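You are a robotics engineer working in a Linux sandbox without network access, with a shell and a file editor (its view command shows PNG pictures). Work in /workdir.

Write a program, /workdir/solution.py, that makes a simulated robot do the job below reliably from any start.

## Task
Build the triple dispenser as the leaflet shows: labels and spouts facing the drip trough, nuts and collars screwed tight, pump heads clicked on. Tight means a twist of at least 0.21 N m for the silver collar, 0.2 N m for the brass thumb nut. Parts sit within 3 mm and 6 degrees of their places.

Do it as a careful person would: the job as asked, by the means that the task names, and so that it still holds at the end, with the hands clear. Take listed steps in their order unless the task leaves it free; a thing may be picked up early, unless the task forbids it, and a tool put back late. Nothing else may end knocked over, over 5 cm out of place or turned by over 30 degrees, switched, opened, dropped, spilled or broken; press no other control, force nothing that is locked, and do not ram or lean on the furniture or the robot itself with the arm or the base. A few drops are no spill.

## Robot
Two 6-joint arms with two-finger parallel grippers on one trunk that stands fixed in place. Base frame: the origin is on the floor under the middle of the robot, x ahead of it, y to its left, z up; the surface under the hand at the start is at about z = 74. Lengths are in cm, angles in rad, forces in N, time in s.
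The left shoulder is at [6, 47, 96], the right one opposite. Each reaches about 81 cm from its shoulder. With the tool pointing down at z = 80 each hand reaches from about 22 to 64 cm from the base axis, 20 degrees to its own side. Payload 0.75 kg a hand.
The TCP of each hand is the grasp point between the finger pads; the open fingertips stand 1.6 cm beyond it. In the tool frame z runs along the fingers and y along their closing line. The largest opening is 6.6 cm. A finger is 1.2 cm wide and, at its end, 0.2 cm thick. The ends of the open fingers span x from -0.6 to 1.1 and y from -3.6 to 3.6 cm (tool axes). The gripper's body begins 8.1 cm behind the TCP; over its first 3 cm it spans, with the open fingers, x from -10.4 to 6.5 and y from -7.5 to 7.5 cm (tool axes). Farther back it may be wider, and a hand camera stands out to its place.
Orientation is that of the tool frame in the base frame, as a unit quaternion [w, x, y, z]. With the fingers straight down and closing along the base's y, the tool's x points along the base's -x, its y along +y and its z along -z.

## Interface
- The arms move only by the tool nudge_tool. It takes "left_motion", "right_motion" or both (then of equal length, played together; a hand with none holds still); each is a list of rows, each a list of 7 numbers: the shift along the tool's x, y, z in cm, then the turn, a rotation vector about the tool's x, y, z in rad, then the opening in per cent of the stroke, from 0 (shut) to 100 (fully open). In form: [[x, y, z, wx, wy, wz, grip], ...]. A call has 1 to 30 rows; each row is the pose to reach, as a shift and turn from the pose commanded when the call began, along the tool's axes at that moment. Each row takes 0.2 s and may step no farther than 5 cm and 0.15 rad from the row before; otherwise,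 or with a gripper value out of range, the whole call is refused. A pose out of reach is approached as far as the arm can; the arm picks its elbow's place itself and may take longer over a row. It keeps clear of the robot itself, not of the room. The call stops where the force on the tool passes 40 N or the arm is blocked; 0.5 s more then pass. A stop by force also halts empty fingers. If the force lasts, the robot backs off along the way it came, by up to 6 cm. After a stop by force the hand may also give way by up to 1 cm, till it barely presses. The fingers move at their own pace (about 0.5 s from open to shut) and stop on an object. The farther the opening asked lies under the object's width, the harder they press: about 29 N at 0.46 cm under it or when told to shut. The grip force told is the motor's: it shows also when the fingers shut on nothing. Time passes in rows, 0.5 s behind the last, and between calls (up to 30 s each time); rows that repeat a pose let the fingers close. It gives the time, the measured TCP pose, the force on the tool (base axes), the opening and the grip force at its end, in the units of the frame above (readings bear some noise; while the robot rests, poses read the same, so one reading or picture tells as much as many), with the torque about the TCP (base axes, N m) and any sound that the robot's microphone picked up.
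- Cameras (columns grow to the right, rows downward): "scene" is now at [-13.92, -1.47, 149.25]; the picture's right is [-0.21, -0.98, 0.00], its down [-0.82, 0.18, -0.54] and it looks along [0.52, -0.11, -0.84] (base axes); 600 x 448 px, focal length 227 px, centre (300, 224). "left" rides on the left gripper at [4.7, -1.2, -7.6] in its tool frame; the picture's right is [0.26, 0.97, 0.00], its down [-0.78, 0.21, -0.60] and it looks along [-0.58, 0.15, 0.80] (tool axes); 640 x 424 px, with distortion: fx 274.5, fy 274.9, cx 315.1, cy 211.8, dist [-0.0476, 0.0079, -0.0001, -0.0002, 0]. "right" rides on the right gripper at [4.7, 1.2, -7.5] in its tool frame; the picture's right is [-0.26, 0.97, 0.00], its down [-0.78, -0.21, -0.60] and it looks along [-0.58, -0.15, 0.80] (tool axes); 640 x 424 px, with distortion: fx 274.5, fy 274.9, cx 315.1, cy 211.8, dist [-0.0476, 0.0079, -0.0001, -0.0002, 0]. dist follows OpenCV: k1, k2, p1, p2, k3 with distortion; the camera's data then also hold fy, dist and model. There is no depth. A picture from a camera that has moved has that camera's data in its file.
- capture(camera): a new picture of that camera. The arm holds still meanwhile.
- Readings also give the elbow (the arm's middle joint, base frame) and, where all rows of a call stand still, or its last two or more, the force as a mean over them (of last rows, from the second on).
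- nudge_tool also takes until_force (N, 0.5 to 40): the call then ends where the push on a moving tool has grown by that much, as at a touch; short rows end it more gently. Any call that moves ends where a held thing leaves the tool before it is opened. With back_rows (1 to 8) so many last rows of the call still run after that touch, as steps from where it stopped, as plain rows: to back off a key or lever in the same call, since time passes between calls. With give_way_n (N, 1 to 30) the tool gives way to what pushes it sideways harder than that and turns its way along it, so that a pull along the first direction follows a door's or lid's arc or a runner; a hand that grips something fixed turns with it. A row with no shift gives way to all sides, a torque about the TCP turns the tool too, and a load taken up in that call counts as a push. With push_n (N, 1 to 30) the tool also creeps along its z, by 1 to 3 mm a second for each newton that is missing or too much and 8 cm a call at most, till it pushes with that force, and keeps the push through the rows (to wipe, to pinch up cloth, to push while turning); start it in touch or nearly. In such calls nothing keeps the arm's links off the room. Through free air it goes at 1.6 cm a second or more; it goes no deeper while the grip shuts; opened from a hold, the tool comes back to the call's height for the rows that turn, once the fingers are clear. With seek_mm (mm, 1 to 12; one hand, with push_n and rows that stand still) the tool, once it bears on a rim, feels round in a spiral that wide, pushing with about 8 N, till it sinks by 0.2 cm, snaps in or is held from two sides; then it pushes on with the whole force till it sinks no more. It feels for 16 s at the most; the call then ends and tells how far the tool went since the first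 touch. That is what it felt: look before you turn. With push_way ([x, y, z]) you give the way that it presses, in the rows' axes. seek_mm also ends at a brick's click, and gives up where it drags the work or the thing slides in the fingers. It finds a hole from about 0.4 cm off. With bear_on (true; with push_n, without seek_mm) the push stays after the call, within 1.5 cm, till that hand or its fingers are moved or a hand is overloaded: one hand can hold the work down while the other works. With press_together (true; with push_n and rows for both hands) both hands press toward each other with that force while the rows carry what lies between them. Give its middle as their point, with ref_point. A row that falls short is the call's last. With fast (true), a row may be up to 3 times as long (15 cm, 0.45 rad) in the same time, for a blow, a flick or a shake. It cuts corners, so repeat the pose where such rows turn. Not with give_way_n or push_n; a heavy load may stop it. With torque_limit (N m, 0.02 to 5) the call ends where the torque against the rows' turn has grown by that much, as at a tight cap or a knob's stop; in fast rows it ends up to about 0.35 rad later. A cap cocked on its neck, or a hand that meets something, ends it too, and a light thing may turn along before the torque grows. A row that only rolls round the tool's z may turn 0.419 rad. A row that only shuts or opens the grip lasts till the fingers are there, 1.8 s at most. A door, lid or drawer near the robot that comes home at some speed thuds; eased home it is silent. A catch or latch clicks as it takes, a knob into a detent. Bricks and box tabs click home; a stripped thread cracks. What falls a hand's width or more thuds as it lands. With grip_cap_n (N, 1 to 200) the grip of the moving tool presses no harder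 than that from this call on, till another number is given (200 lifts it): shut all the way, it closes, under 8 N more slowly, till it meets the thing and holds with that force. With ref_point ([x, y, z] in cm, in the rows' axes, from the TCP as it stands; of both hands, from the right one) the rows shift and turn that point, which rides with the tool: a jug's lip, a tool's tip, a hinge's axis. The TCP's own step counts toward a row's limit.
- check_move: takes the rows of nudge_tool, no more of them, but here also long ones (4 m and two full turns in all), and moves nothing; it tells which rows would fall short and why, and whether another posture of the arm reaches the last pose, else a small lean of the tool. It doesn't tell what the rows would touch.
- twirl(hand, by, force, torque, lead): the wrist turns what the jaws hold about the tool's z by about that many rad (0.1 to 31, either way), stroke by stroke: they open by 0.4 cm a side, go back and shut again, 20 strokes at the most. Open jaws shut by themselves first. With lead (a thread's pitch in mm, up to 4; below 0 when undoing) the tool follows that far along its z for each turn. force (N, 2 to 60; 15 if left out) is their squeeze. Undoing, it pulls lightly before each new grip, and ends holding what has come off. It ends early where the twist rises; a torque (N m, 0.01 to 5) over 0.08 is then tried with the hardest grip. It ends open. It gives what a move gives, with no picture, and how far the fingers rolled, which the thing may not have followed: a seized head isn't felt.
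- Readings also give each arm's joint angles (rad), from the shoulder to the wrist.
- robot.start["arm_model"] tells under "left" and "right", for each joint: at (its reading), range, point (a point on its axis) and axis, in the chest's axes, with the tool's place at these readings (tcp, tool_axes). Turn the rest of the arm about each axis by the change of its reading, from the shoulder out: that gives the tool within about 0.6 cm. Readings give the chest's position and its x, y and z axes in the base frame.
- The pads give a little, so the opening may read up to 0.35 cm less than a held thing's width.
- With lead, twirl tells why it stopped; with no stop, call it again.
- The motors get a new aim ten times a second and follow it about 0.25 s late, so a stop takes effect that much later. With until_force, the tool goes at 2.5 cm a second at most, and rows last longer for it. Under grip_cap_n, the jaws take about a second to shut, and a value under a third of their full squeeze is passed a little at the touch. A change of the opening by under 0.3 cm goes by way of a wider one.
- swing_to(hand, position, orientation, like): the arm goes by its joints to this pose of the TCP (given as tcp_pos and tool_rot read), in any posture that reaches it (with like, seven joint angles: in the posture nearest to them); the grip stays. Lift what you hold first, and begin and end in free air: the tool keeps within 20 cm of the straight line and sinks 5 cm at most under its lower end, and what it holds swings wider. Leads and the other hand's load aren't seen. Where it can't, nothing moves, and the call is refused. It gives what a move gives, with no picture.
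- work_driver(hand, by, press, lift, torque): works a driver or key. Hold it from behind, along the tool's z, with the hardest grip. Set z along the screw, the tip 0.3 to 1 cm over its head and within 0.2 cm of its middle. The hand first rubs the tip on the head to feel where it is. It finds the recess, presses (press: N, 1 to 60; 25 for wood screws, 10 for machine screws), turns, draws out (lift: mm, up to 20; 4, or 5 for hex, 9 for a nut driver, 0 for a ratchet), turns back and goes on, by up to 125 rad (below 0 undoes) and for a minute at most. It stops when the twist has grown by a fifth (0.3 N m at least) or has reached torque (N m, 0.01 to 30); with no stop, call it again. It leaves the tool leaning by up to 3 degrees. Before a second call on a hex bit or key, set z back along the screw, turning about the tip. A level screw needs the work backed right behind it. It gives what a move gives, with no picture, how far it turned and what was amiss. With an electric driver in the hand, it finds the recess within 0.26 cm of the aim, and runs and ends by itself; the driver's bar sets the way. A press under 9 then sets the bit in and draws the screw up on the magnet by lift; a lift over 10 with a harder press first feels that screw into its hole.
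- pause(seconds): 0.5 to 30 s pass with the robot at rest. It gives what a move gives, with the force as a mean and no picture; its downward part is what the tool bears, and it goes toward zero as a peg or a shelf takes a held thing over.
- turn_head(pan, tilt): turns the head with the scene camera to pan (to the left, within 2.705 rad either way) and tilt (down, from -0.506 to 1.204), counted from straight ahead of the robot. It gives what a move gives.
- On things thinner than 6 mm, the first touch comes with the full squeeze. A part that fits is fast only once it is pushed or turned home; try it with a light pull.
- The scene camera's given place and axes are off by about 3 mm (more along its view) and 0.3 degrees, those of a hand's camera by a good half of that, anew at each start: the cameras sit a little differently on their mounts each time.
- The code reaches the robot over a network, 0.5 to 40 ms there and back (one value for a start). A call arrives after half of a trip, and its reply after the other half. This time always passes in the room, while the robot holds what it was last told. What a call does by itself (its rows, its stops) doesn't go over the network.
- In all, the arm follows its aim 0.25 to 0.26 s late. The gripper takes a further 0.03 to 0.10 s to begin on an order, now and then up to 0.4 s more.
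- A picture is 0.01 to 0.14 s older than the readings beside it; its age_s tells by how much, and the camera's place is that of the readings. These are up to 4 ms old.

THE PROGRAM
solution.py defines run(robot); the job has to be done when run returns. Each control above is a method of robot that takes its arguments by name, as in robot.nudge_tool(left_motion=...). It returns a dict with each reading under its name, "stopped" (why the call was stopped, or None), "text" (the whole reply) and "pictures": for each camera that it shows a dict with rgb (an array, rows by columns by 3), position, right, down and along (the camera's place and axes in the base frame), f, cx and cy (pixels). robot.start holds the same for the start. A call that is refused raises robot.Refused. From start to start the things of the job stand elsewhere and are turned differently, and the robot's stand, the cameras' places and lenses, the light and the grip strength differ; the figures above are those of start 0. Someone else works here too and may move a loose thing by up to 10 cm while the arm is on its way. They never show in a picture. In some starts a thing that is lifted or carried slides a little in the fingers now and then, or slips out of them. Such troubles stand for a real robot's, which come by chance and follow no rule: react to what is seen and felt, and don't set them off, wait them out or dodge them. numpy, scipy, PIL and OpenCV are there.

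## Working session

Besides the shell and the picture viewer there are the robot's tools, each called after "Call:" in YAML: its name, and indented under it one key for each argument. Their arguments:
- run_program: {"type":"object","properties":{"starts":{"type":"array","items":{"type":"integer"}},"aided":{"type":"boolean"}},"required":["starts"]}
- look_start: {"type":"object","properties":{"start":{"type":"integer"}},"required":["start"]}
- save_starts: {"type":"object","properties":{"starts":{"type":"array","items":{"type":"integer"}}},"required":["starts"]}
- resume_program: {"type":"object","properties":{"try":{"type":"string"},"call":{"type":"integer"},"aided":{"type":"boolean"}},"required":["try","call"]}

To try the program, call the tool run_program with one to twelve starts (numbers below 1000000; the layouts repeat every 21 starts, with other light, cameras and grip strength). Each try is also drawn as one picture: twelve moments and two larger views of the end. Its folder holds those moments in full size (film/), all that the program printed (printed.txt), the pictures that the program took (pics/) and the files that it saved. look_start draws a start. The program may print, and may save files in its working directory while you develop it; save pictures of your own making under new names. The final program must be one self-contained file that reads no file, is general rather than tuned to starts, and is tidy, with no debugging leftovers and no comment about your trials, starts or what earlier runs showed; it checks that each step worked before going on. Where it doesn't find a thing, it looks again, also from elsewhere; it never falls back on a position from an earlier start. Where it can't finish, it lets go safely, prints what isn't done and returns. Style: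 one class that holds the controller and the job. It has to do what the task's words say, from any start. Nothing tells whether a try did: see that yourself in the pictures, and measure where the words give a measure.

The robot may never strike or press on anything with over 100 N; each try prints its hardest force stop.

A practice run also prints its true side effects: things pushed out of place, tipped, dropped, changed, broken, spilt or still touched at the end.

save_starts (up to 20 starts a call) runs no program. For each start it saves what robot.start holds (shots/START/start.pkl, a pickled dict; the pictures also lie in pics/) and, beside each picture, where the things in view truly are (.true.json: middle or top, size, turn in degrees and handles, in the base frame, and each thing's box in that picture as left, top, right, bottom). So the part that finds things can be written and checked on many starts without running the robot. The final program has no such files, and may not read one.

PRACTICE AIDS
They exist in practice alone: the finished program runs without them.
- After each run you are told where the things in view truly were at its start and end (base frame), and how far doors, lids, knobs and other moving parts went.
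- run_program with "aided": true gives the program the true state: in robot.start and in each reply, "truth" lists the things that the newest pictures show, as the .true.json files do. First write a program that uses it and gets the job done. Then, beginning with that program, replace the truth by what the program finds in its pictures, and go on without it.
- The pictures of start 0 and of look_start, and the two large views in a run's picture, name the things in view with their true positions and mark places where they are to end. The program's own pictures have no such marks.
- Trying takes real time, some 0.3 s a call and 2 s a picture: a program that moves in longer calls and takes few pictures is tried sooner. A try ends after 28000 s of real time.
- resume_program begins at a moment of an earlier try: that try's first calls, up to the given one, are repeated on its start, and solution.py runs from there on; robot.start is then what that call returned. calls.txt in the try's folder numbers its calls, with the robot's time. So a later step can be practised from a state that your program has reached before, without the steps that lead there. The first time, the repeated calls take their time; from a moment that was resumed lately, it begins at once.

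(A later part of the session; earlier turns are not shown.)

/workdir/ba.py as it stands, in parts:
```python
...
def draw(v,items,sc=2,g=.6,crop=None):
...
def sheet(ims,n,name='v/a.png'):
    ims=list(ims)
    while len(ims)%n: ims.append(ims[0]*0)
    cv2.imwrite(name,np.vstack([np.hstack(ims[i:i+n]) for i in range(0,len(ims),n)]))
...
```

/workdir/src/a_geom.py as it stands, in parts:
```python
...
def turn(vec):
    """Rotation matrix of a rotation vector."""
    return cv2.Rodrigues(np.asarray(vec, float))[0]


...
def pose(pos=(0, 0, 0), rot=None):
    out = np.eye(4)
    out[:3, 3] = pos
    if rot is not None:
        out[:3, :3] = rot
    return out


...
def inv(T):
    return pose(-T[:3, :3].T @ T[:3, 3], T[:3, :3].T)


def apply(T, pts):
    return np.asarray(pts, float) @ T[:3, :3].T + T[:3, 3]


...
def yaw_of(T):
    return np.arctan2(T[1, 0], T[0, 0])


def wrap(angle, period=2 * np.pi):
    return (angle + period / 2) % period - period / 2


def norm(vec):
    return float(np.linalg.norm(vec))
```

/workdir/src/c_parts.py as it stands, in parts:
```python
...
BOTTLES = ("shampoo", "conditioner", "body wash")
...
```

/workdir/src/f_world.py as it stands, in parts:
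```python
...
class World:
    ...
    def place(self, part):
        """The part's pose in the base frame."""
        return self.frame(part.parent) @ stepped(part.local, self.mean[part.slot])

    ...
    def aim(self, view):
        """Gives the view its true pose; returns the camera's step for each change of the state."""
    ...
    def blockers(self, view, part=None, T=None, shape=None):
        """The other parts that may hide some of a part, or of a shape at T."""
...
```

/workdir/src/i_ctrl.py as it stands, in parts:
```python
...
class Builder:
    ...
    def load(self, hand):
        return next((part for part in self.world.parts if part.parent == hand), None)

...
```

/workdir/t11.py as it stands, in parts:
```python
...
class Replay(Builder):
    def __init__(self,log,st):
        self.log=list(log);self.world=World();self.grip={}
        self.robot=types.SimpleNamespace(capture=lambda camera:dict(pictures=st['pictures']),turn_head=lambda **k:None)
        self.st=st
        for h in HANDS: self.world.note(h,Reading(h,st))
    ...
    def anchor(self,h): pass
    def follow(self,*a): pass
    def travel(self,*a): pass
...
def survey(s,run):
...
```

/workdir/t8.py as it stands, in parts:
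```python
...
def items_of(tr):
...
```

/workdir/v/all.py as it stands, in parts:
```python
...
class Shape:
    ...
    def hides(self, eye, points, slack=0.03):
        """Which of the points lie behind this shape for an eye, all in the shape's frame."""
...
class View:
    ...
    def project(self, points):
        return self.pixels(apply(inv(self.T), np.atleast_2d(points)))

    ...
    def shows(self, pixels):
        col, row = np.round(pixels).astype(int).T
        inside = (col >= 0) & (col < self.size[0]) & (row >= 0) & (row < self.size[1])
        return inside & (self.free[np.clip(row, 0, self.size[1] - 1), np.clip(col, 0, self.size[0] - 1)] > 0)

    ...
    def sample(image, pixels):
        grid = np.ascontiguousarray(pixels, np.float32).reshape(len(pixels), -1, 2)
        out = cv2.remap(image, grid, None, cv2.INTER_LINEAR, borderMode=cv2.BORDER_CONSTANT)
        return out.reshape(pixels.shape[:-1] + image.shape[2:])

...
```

Call:
run_program:
  starts: [3,10,14,15,0,1,6,12]
  aided: true

```text
start 3: the program ran to its end; ended at 39 s after 32 calls; force stops 0; side effects: none; picture: runs/010_start3/film.png
truly, at the start (base frame, cm): dispenser rack middle [46.4, -12.6, 80.2], turned 83.0 degrees; shampoo bottle middle [32.6, 2.9, 80.3], turned -49.0 degrees; white pump middle [50.9, -39.1, 81.5], turned 98.0 degrees; conditioner bottle middle [29.8, 23.8, 80.3], turned -154.0 degrees; white pump middle [51.7, -44.6, 81.5], turned 98.0 degrees; body wash bottle middle [56.2, 9.2, 80.3], turned 123.0 degrees; white pump middle [52.5, -50.0, 81.5], turned 98.0 degrees; spacer sleeve middle [38.3, 11.1, 78.3], turned 61.0 degrees; spacer sleeve middle [41.8, 29.6, 78.3], turned 53.0 degrees; lock bar middle [61.2, -12.8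, 75.6], turned -90.0 degrees; drip trough middle [31.2, -21.0, 75.3], turned -70.0 degrees; drip grid middle [27.7, -46.5, 75.7], turned -94.0 degrees; silver collar middle [61.5, -33.0, 74.9], turned -95.0 degrees; black pump head middle [37.6, -36.6, 75.0], turned 34.0 degrees; silver collar middle [34.4, -44.7, 74.9], turned -79.0 degrees; black pump head middle [35.7, -55.0, 75.0], turned 151.0 degrees
truly, at the end (base frame, cm): dispenser rack middle [46.4, -12.6, 80.2], turned 83.0 degrees; shampoo bottle middle [32.6, 2.9, 80.3], turned -49.0 degrees; white pump middle [50.9, -39.1, 81.5], turned 98.0 degrees; conditioner bottle middle [29.8, 23.8, 80.3], turned -154.0 degrees; white pump middle [51.7, -44.6, 81.5], turned 98.0 degrees; body wash bottle middle [56.2, 9.2, 80.3], turned 123.0 degrees; white pump middle [52.5, -50.0, 81.5], turned 98.0 degrees; spacer sleeve middle [38.3, 11.1, 78.3], turned 61.0 degrees; spacer sleeve middle [41.8, 29.6, 78.3], turned 53.0 degrees; lock bar middle [61.2, -12.8, 75.6], turned -90.0 degrees; drip trough middle [31.2, -21.0, 75.3], turned -70.0 degrees; drip grid middle [27.7, -46.5, 75.7], turned -94.0 degrees; silver collar middle [61.5, -33.0, 74.9], turned -95.0 degrees; black pump head middle [37.6, -36.6, 75.0], turned 34.0 degrees; silver collar middle [34.4, -44.7, 74.9], turned -79.0 degrees; black pump head middle [35.7, -55.0, 75.0], turned 151.0 degrees
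[] 142 34
[-1.   0.  -1.4  2.1] [ 0.   0.  -4.2 -4.2] [ 0.  -1.   0.9 -1. ]

start 10: the program ran to its end; ended at 40 s after 32 calls; force stops 0; side effects: none; picture: runs/010_start10/film.png
truly, at the start (base frame, cm): dispenser rack middle [47.2, -5.2, 80.2], turned 95.0 degrees; shampoo bottle middle [32.3, 8.2, 80.3], turned -169.0 degrees; white pump middle [57.5, -33.6, 81.5], turned 87.0 degrees; conditioner bottle middle [46.9, 38.6, 80.3], turned 30.0 degrees; white pump middle [57.3, -39.1, 81.5], turned 87.0 degrees; body wash bottle middle [51.4, 16.7, 80.3], turned 114.0 degrees; white pump middle [57.0, -44.6, 81.5], turned 87.0 degrees; spacer sleeve middle [46.3, 30.2, 78.3], turned 118.0 degrees; spacer sleeve middle [37.5, 38.3, 78.3], turned 128.0 degrees; lock bar middle [63.7, -2.3, 75.6], turned -85.0 degrees; drip trough middle [32.6, -8.1, 75.3], turned -87.0 degrees; drip grid middle [31.9, -39.8, 75.7], turned 109.0 degrees; silver collar middle [42.5, -31.4, 74.9], turned 172.0 degrees; black pump head middle [72.2, -28.1, 75.0], turned -98.0 degrees; silver collar middle [26.9, -5.4, 74.9], turned 176.0 degrees; black pump head middle [30.2, -24.0, 75.0], turned 137.0 degrees
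truly, at the end (base frame, cm): dispenser rack middle [47.2, -5.2, 80.2], turned 95.0 degrees; shampoo bottle middle [32.3, 8.2, 80.3], turned -169.0 degrees; white pump middle [57.5, -33.6, 81.5], turned 87.0 degrees; conditioner bottle middle [46.9, 38.6, 80.3], turned 30.0 degrees; white pump middle [57.3, -39.1, 81.5], turned 87.0 degrees; body wash bottle middle [51.4, 16.7, 80.3], turned 114.0 degrees; white pump middle [57.0, -44.6, 81.5], turned 87.0 degrees; spacer sleeve middle [46.3, 30.2, 78.3], turned 118.0 degrees; spacer sleeve middle [37.5, 38.3, 78.3], turned 128.0 degrees; lock bar middle [63.7, -2.3, 75.6], turned -85.0 degrees; drip trough middle [32.6, -8.1, 75.3], turned -87.0 degrees; drip grid middle [31.9, -39.8, 75.7], turned 109.0 degrees; silver collar middle [42.5, -31.4, 74.9], turned 172.0 degrees; black pump head middle [72.2, -28.1, 75.0], turned -98.0 degrees; silver collar middle [26.9, -5.4, 74.9], turned 176.0 degrees; black pump head middle [30.2, -24.0, 75.0], turned 137.0 degrees
[] 141 33
[-0.4  0.   0.9 -1.7] [-1.   0.  -1.  -3.1] [ 1.8  0.  -2.  -3.8]

start 14: the program ran to its end; ended at 41 s after 32 calls; force stops 0; side effects: none; picture: runs/010_start14/film.png
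truly, at the start (base frame, cm): dispenser rack middle [47.4, -5.5, 80.2], turned -92.0 degrees; shampoo bottle middle [36.2, 34.0, 80.3], turned -114.0 degrees; white pump middle [69.9, -22.6, 81.5], turned 81.0 degrees; conditioner bottle middle [59.7, 20.1, 80.3], turned 25.0 degrees; white pump middle [69.0, -28.0, 81.5], turned 81.0 degrees; body wash bottle middle [45.9, 16.6, 80.3], turned 162.0 degrees; white pump middle [68.2, -33.5, 81.5], turned 81.0 degrees; spacer sleeve middle [48.4, 25.2, 78.3], turned 83.0 degrees; spacer sleeve middle [47.1, 39.4, 78.3], turned 81.0 degrees; lock bar middle [59.4, -2.2, 75.6], turned -87.0 degrees; drip trough middle [31.2, 4.8, 75.3], turned -77.0 degrees; drip grid middle [26.3, -31.9, 75.7], turned -92.0 degrees; silver collar middle [30.8, -12.4, 74.9], turned 53.0 degrees; black pump head middle [37.1, -36.6, 75.0], turned 151.0 degrees; silver collar middle [56.7, -26.7, 74.9], turned 3.0 degrees; black pump head middle [34.4, -23.7, 75.0], turned 25.0 degrees
truly, at the end (base frame, cm): dispenser rack middle [47.4, -5.5, 80.2], turned -92.0 degrees; shampoo bottle middle [36.2, 34.0, 80.3], turned -114.0 degrees; white pump middle [69.9, -22.6, 81.5], turned 81.0 degrees; conditioner bottle middle [59.7, 20.1, 80.3], turned 25.0 degrees; white pump middle [69.0, -28.0, 81.5], turned 81.0 degrees; body wash bottle middle [45.9, 16.6, 80.3], turned 162.0 degrees; white pump middle [68.2, -33.5, 81.5], turned 81.0 degrees; spacer sleeve middle [48.4, 25.2, 78.3], turned 83.0 degrees; spacer sleeve middle [47.1, 39.4, 78.3], turned 81.0 degrees; lock bar middle [59.4, -2.2, 75.6], turned -87.0 degrees; drip trough middle [31.2, 4.8, 75.3], turned -77.0 degrees; drip grid middle [26.3, -31.9, 75.7], turned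 -92.0 degrees; silver collar middle [30.8, -12.4, 74.9], turned 53.0 degrees; black pump head middle [37.1, -36.6, 75.0], turned 151.0 degrees; silver collar middle [56.7, -26.7, 74.9], turned 3.0 degrees; black pump head middle [34.4, -23.7, 75.0], turned 25.0 degrees
['sleeve'] 137 30
[ 0.   0.   1.4 -2.8] [ 0.   0.4 -2.6 -0.5] [ 0.   0.  -1.8 -4.9]

start 15: the program ran to its end; ended at 41 s after 32 calls; force stops 0; side effects: none; picture: runs/010_start15/film.png
truly, at the start (base frame, cm): dispenser rack middle [48.3, 0.9, 80.2], turned -94.0 degrees; shampoo bottle middle [70.7, 27.5, 80.3], turned 5.0 degrees; white pump middle [68.8, -18.7, 81.5], turned 81.0 degrees; conditioner bottle middle [33.1, 19.5, 80.3], turned 86.0 degrees; white pump middle [68.0, -24.1, 81.5], turned 81.0 degrees; body wash bottle middle [60.6, 28.0, 80.3], turned -175.0 degrees; white pump middle [67.2, -29.6, 81.5], turned 81.0 degrees; spacer sleeve middle [44.8, 36.6, 78.3], turned 123.0 degrees; spacer sleeve middle [45.9, 30.5, 78.3], turned 99.0 degrees; lock bar middle [61.8, 3.5, 75.6], turned -94.0 degrees; drip trough middle [34.5, -2.8, 75.3], turned -88.0 degrees; drip grid middle [34.4, -25.8, 75.7], turned 92.0 degrees; silver collar middle [59.7, -21.3, 74.9], turned 85.0 degrees; black pump head middle [61.9, -49.8, 75.0], turned -7.0 degrees; silver collar middle [47.8, -34.1, 74.9], turned 145.0 degrees; black pump head middle [46.5, -22.4, 75.0], turned -163.0 degrees
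truly, at the end (base frame, cm): dispenser rack middle [48.3, 0.9, 80.2], turned -94.0 degrees; shampoo bottle middle [70.7, 27.5, 80.3], turned 5.0 degrees; white pump middle [68.8, -18.7, 81.5], turned 81.0 degrees; conditioner bottle middle [33.1, 19.5, 80.3], turned 86.0 degrees; white pump middle [68.0, -24.1, 81.5], turned 81.0 degrees; body wash bottle middle [60.6, 28.0, 80.3], turned -175.0 degrees; white pump middle [67.2, -29.6, 81.5], turned 81.0 degrees; spacer sleeve middle [44.8, 36.6, 78.3], turned 123.0 degrees; spacer sleeve middle [45.9, 30.5, 78.3], turned 99.0 degrees; lock bar middle [61.8, 3.5, 75.6], turned -94.0 degrees; drip trough middle [34.5, -2.8, 75.3], turned -88.0 degrees; drip grid middle [34.4, -25.8, 75.7], turned 92.0 degrees; silver collar middle [59.7, -21.3, 74.9], turned 85.0 degrees; black pump head middle [61.9, -49.8, 75.0], turned -7.0 degrees; silver collar middle [47.8, -34.1, 74.9], turned 145.0 degrees; black pump head middle [46.5, -22.4, 75.0], turned -163.0 degrees
[] 140 31
[ 0.   0.  -2.6 -5.4] [ 0.   0.   1.8 -5. ] [-0.8 -0.9 -2.2 -0.7]

start 0: the program ran to its end; ended at 39 s after 32 calls; force stops 0; side effects: none; picture: runs/010_start0/film.png
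truly, at the start (base frame, cm): dispenser rack middle [43.5, -12.2, 80.2], turned -90.0 degrees; shampoo bottle middle [41.1, 8.0, 80.3], turned -99.0 degrees; white pump middle [55.4, -35.7, 81.5], turned 86.0 degrees; conditioner bottle middle [67.8, 19.1, 80.3], turned -175.0 degrees; white pump middle [55.0, -41.2, 81.5], turned 86.0 degrees; body wash bottle middle [43.3, 37.8, 80.3], turned -125.0 degrees; white pump middle [54.5, -46.6, 81.5], turned 86.0 degrees; spacer sleeve middle [34.4, 33.1, 78.3], turned 102.0 degrees; spacer sleeve middle [47.5, 24.7, 78.3], turned 85.0 degrees; lock bar middle [63.0, -7.0, 75.6], turned -89.0 degrees; drip trough middle [30.8, -12.3, 75.3], turned -87.0 degrees; drip grid middle [31.3, -33.9, 75.7], turned -106.0 degrees; silver collar middle [57.1, -27.0, 74.9], turned -100.0 degrees; black pump head middle [64.5, -32.5, 75.0], turned 179.0 degrees; silver collar middle [42.0, -52.9, 74.9], turned -157.0 degrees; black pump head middle [32.5, -52.5, 75.0], turned -21.0 degrees
truly, at the end (base frame, cm): dispenser rack middle [43.5, -12.2, 80.2], turned -90.0 degrees; shampoo bottle middle [41.1, 8.0, 80.3], turned -99.0 degrees; white pump middle [55.4, -35.7, 81.5], turned 86.0 degrees; conditioner bottle middle [67.8, 19.1, 80.3], turned -175.0 degrees; white pump middle [55.0, -41.2, 81.5], turned 86.0 degrees; body wash bottle middle [43.3, 37.8, 80.3], turned -125.0 degrees; white pump middle [54.5, -46.6, 81.5], turned 86.0 degrees; spacer sleeve middle [34.4, 33.1, 78.3], turned 102.0 degrees; spacer sleeve middle [47.5, 24.7, 78.3], turned 85.0 degrees; lock bar middle [63.0, -7.0, 75.6], turned -89.0 degrees; drip trough middle [30.8, -12.3, 75.3], turned -87.0 degrees; drip grid middle [31.3, -33.9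, 75.7], turned -106.0 degrees; silver collar middle [57.1, -27.0, 74.9], turned -100.0 degrees; black pump head middle [64.5, -32.5, 75.0], turned 179.0 degrees; silver collar middle [42.0, -52.9, 74.9], turned -157.0 degrees; black pump head middle [32.5, -52.5, 75.0], turned -21.0 degrees
[] 138 32
[ 0.  -0.9  2.8 -1. ] [ 0.8  0.   2.3 -1.7] [ 0.   0.   1.4 -4.8]

start 1: the program ran to its end; ended at 41 s after 32 calls; force stops 0; side effects: none; picture: runs/010_start1/film.png
truly, at the start (base frame, cm): dispenser rack middle [51.9, 4.1, 80.2], turned -92.0 degrees; shampoo bottle middle [43.8, 28.3, 80.3], turned 1.0 degrees; white pump middle [52.6, -19.7, 81.5], turned 83.0 degrees; conditioner bottle middle [60.0, 37.2, 80.3], turned -7.0 degrees; white pump middle [51.9, -25.2, 81.5], turned 83.0 degrees; body wash bottle middle [34.5, 21.8, 80.3], turned 171.0 degrees; white pump middle [51.3, -30.6, 81.5], turned 83.0 degrees; spacer sleeve middle [34.2, 33.3, 78.3], turned 125.0 degrees; spacer sleeve middle [50.1, 31.1, 78.3], turned 117.0 degrees; lock bar middle [66.3, 6.6, 75.6], turned -88.0 degrees; drip trough middle [30.5, 6.1, 75.3], turned 92.0 degrees; drip grid middle [35.5, -24.1, 75.7], turned -84.0 degrees; silver collar middle [39.9, -1.4, 74.9], turned -155.0 degrees; black pump head middle [42.8, -17.0, 75.0], turned -90.0 degrees; silver collar middle [37.0, -8.9, 74.9], turned 128.0 degrees; black pump head middle [41.8, -28.4, 75.0], turned 20.0 degrees
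truly, at the end (base frame, cm): dispenser rack middle [51.9, 4.1, 80.2], turned -92.0 degrees; shampoo bottle middle [43.8, 28.3, 80.3], turned 1.0 degrees; white pump middle [52.6, -19.7, 81.5], turned 83.0 degrees; conditioner bottle middle [60.0, 37.2, 80.3], turned -7.0 degrees; white pump middle [51.9, -25.2, 81.5], turned 83.0 degrees; body wash bottle middle [34.5, 21.8, 80.3], turned 171.0 degrees; white pump middle [51.3, -30.6, 81.5], turned 83.0 degrees; spacer sleeve middle [34.2, 33.3, 78.3], turned 125.0 degrees; spacer sleeve middle [50.1, 31.1, 78.3], turned 117.0 degrees; lock bar middle [66.3, 6.6, 75.6], turned -88.0 degrees; drip trough middle [30.5, 6.1, 75.3], turned 92.0 degrees; drip grid middle [35.5, -24.1, 75.7], turned -84.0 degrees; silver collar middle [39.9, -1.4, 74.9], turned -155.0 degrees; black pump head middle [42.8, -17.0, 75.0], turned -90.0 degrees; silver collar middle [37.0, -8.9, 74.9], turned 128.0 degrees; black pump head middle [41.8, -28.4, 75.0], turned 20.0 degrees
[] 146 31
[ 1.4  0.  -1.4 -2.6] [0.5 0.  1.  0.2] [ 0.   0.  -5.8  2.2]

start 6: the program ran to its end; ended at 41 s after 32 calls; force stops 0; side effects: none; picture: runs/010_start6/film.png
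truly, at the start (base frame, cm): dispenser rack middle [47.5, -1.0, 80.2], turned -87.0 degrees; shampoo bottle middle [60.6, 15.0, 80.3], turned -13.0 degrees; white pump middle [50.2, -28.3, 81.5], turned 83.0 degrees; conditioner bottle middle [26.3, 18.3, 80.3], turned 166.0 degrees; white pump middle [49.5, -33.8, 81.5], turned 83.0 degrees; body wash bottle middle [63.9, 23.9, 80.3], turned -65.0 degrees; white pump middle [48.9, -39.3, 81.5], turned 83.0 degrees; spacer sleeve middle [29.3, 35.0, 78.3], turned 69.0 degrees; spacer sleeve middle [35.2, 37.0, 78.3], turned 81.0 degrees; lock bar middle [61.1, -4.6, 75.6], turned -89.0 degrees; drip trough middle [34.9, 6.3, 75.3], turned -78.0 degrees; drip grid middle [38.0, -27.6, 75.7], turned 113.0 degrees; silver collar middle [70.3, -33.5, 74.9], turned -29.0 degrees; black pump head middle [65.1, -51.0, 75.0], turned -18.0 degrees; silver collar middle [57.8, -24.6, 74.9], turned 3.0 degrees; black pump head middle [51.7, -49.3, 75.0], turned -14.0 degrees
truly, at the end (base frame, cm): dispenser rack middle [47.5, -1.0, 80.2], turned -87.0 degrees; shampoo bottle middle [60.6, 15.0, 80.3], turned -13.0 degrees; white pump middle [50.2, -28.3, 81.5], turned 83.0 degrees; conditioner bottle middle [26.3, 18.3, 80.3], turned 166.0 degrees; white pump middle [49.5, -33.8, 81.5], turned 83.0 degrees; body wash bottle middle [63.9, 23.9, 80.3], turned -65.0 degrees; white pump middle [48.9, -39.3, 81.5], turned 83.0 degrees; spacer sleeve middle [29.3, 35.0, 78.3], turned 69.0 degrees; spacer sleeve middle [35.2, 37.0, 78.3], turned 81.0 degrees; lock bar middle [61.1, -4.6, 75.6], turned -89.0 degrees; drip trough middle [34.9, 6.3, 75.3], turned -78.0 degrees; drip grid middle [38.0, -27.6, 75.7], turned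 113.0 degrees; silver collar middle [70.3, -33.5, 74.9], turned -29.0 degrees; black pump head middle [65.1, -51.0, 75.0], turned -18.0 degrees; silver collar middle [57.8, -24.6, 74.9], turned 3.0 degrees; black pump head middle [51.7, -49.3, 75.0], turned -14.0 degrees
['collar'] 137 29
[ 0.  -0.7 -5.2  0.3] [ 0.   0.  -2.   4.8] [-1.   0.   0.5 -0.7]

start 12: the program ran to its end; ended at 39 s after 32 calls; force stops 0; side effects: none; picture: runs/010_start12/film.png
truly, at the start (base frame, cm): dispenser rack middle [42.3, 6.0, 80.2], turned 101.0 degrees; shampoo bottle middle [62.5, 46.8, 80.3], turned 25.0 degrees; white pump middle [55.5, -27.4, 81.5], turned 72.0 degrees; conditioner bottle middle [54.1, 46.8, 80.3], turned -104.0 degrees; white pump middle [53.7, -32.7, 81.5], turned 72.0 degrees; body wash bottle middle [45.7, 36.1, 80.3], turned -6.0 degrees; white pump middle [52.0, -37.9, 81.5], turned 72.0 degrees; spacer sleeve middle [33.9, 43.6, 78.3], turned 123.0 degrees; spacer sleeve middle [38.3, 34.6, 78.3], turned 58.0 degrees; lock bar middle [58.6, 4.5, 75.6], turned -85.0 degrees; drip trough middle [36.3, -15.4, 75.3], turned 178.0 degrees; drip grid middle [29.1, -30.6, 75.7], turned -93.0 degrees; silver collar middle [43.1, -36.4, 74.9], turned 102.0 degrees; black pump head middle [52.3, -47.6, 75.0], turned -138.0 degrees; silver collar middle [51.0, -17.1, 74.9], turned 81.0 degrees; black pump head middle [37.4, -33.9, 75.0], turned 13.0 degrees
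truly, at the end (base frame, cm): dispenser rack middle [42.3, 6.0, 80.2], turned 101.0 degrees; shampoo bottle middle [62.5, 46.8, 80.3], turned 25.0 degrees; white pump middle [55.5, -27.4, 81.5], turned 72.0 degrees; conditioner bottle middle [54.1, 46.8, 80.3], turned -104.0 degrees; white pump middle [53.7, -32.7, 81.5], turned 72.0 degrees; body wash bottle middle [45.7, 36.1, 80.3], turned -6.0 degrees; white pump middle [52.0, -37.9, 81.5], turned 72.0 degrees; spacer sleeve middle [33.9, 43.6, 78.3], turned 123.0 degrees; spacer sleeve middle [38.3, 34.6, 78.3], turned 58.0 degrees; lock bar middle [58.6, 4.5, 75.6], turned -85.0 degrees; drip trough middle [36.3, -15.4, 75.3], turned 178.0 degrees; drip grid middle [29.1, -30.6, 75.7], turned -93.0 degrees; silver collar middle [43.1, -36.4, 74.9], turned 102.0 degrees; black pump head middle [52.3, -47.6, 75.0], turned -138.0 degrees; silver collar middle [51.0, -17.1, 74.9], turned 81.0 degrees; black pump head middle [37.4, -33.9, 75.0], turned 13.0 degrees
[] 142 32
[ 0.9  0.   0.  -2.8] [ 0.   0.  -1.9  2.5] [ 0.   0.   0.8 -1.6]
```

```bash
cd /workdir && cat > t13.py <<'EOF'
from t11 import *
import t11
out={}
for s in map(int,sys.argv[2:]):
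    W,views=survey(s,sys.argv[1])
    log=pickle.load(open(f'runs/{sys.argv[1]}_start{s}/log.pkl','rb'));tr=dict(items_of(log[0]['truth']))
    ims=[cv2.resize(draw(v,[(p.shape,W.place(p)) for p in W.parts],1,.8),None,fx=.75,fy=.75,interpolation=cv2.INTER_AREA) for v in views[1:13]]
    sheet(ims,4);os.rename('v/a.png',f'v/s{s}.png')
    faces=[]
    for view in views:
        W.aim(view)
        for part in W.parts:
            if part.name not in BOTTLES: continue
            for side in range(4):
                T=W.place(part)@pose(rot=turn((0,0,side*np.pi/2)))
                a,u=np.meshgrid(np.linspace(-2.6,2.6,26),np.linspace(8.6,0.2,42))
                P=apply(T,np.c_[a.ravel(),np.full(a.size,-2.62),u.ravel()]);way=view.T[:3,3]-P.mean(0);facing=-T[:3,1]@way/norm(way)
                px=view.project(P);sh=view.shows(px)&(apply(inv(view.T),P)[:,2]>2)
                if facing<.12 or not sh.any(): continue
                for shape,at in W.blockers(view,part): sh&=~shape.hides(apply(inv(at),view.T[:3,3]),apply(inv(at),P),-.2)
                if sh.mean()<.3: continue
                faces.append(dict(s=s,name=part.name,side=side,label=abs(wrap(yaw_of(T)-yaw_of(tr[part.name])))<.6,facing=facing,scale=view.focal[0]/norm(way),shown=sh.reshape(42,26),rgb=view.sample(view.rgb,px).reshape(42,26,3),tint=view.sample(view.tint,px).reshape(42,26,3),cam=view.camera))
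    pickle.dump(faces,open(f'v/faces{s}.pkl','wb'))
EOF
sed -i 's/def follow(self,\*a): pass/def follow(self,*a,**k): pass/; s/self.log=list(log);self.world=World();self.grip={}/self.log=list(log);self.world=World();self.grip={}/' t11.py
(python3 t13.py 010 3 10 14 15 > v/o1.txt 2>&1 &  python3 t13.py 010 0 1 6 12 > v/o2.txt 2>&1; wait); grep -v labels v/o1.txt v/o2.txt -h | sed 's/0\././g'
```

```text
3 [] rack:.43[.19/-1] .05 leafl:.28[-] .11 stand:.24[-] .13 shamp:.38[.35/3] .03 body :.41[.32/-3] troug:.44[.11/-0] .16 grid:.29[.54/-1] .16 bar:.34[.13/-1] .21 nut:.48[-] .45[-] condi:.09[.12/-22] .01 head:.53[-] .51[.26/0] .49[.10/-0] .14 sleev:.32[.18] .28[.06] .07 colla:.39[.24] .31[.22] .30[-] .09 
  final .06/-0 - - .18 .15 .07 .11/0 .19/1 .15/-1 .26/0 .05/-1 - - - .17/-2 - .21/1 .16/-1 .16 .18 .20 .21 - t 25.4
10 [] rack:.41[.47/0] .03 leafl:.34[-] .08 stand:.28[-] .16 shamp:.31[.47/-2] .04 body :.37[.38/-3] troug:.49[.39/-1] .21 grid:.41[.37/0] .22 bar:.41[.17/-0] .18 nut:.56[-] .56[-] condi:.22[.56/2] .01 head:.52[-] .47[.30/-2] .43[.08/1] .13 sleev:.31[.53] .27[.42] .03 colla:.40[.15] .39[.34] .32[-] .13 
  final .40/0 - - .24 .19 .13 .38/-0 .47/-2 .31/-1 .51/1 .34/-0 - - - .51/2 - .30/-1 .16/-1 .53 .45 .18 .32 - t 28.4
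14 ['sleeve'] rack:.37[.37/-1] .06 leafl:.28[-] .08 stand:.27[-] .15 shamp:.23[1.12/-0] body :.33[.40/-1] troug:.44[.05/-0] .19 grid:.33[.06/1] .21 bar:.44[.24/0] .16 nut:.33[-] .29[-] condi:.18[.52/-8] .10 head:.50[.25/0] .48[-] .46[.16/0] .06 sleev:.02[93.20] .02[34.86] .01 colla:.42[.13] .36[-] .29[.34] .10 
  final .28/-0 - - .31 .31 .32 .05/1 .23/0 .24/1 .16/0 .32/0 - - - .26/-10 .27/0 - .23/0 .20 - .32 t 3.7
15 [] rack:.41[.32/-0] .06 leafl:.38[-] .12 stand:.32[-] .21 shamp:.32[.38/-2] body :.35[.26/-2] troug:.49[.10/1] .22 grid:.39[.33/-1] .16 bar:.45[.25/0] .22 nut:.55[-] .52[-] condi:.11[.47/-34] .01 head:.50[.27/0] .48[.40/1] .47[-] .09 sleev:.28[.32] .27[.36] .12 colla:.41[.30] .37[-] .29[.29] .12 
  final .26/-0 - - .36 .30 .36 .42/1 .33/-0 .29/1 .34/-0 .35/-0 - - - .36/-33 .28/0 .34/0 - .33 .32 .31 - .33 t 25.1
0 [] rack:.44[1.40/2] .05 leafl:.30[-] .12 stand:.28[-] .02 shamp:.34[.52/-3] .04 body :.39[.38/1] troug:.46[.55/-0] .19 grid:.36[.78/0] .18 bar:.41[.32/0] .20 nut:.52[-] .50[-] condi:.21[.61/-3] .01 head:.53[.55/-1] .52[-] .46[.45/2] .10 sleev:.31[.41] .27[.39] .06 colla:.37[-] .36[.41] .32[.42] .10 
  final .54/-0 - - .50 .44 .44 .48/-0 .47/1 .46/-0 .56/-0 .49/-0 - - - .50/-1 .51/1 - .49/1 .46 .41 - .51 .48 t 31.1
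1 [] rack:.43[.28/-1] .06 leafl:.32[-] .11 stand:.26[-] shamp:.36[.28/-3] .03 body :.32[.35/4] troug:.27[1.07/1] .17 grid:.30[.22/1] .08 bar:.34[.05/0] .16 nut:.51[-] .50[-] condi:.24[.28/-5] .05 head:.49[.05/-0] .47[.05/0] .43[-] .06 sleev:.31[.16] .30[.30] .19 colla:.43[-] .39[.11] .37[.10] .04 
  final .04/0 - - .11 .13 .05 .09/-0 .07/0 .50/3 .05/-1 .05/0 - - - .12/-1 .08/0 .04/0 - .09 .03 - .09 .13 t 29.6
6 ['collar'] rack:.39[.21/1] .07 leafl:.26[-] .10 stand:.16[-] .10 shamp:.37[.41/2] body :.39[.39/-5] troug:.44[.28/1] .13 grid:.18[.55/1] .16 bar:.36[.69/-0] .27 nut:.54[-] .52[-] condi:.15[.48/27] .04 head:.14[-] .12[-] .11[-] .10 sleev:.35[.45] .33[.49] .01 colla:.23[-] .20[.56] .07[-] .06 
  final .33/0 - - .36 .40 .32 .31/1 .34/-1 .37/0 .18/0 .33/-0 - - - .34/18 - - - .49 .45 - .34 t 24.4
12 ['head'] rack:.41[.27/2] .11 leafl:.28[-] .07 stand:.21[-] .01 shamp:.30[.17/-5] body :.36[.25/-4] troug:.35[.37/1] .16 grid:.24[.64/0] .15 bar:.33[.27/-0] .14 nut:.45[-] .41[-] condi:.22[.11/-3] .05 head:.09[-] .08[-] .05[-] .04 sleev:.31[.17] .25[.16] .03 colla:.35[-] .32[.56] .32[.11] .04 
  final .25/-0 - - .10 .12 .09 .12/-0 .38/-2 .20/-1 .22/-0 .28/-0 - - - .25/1 - - .28 .22 - .43 .05 t 26.3
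```

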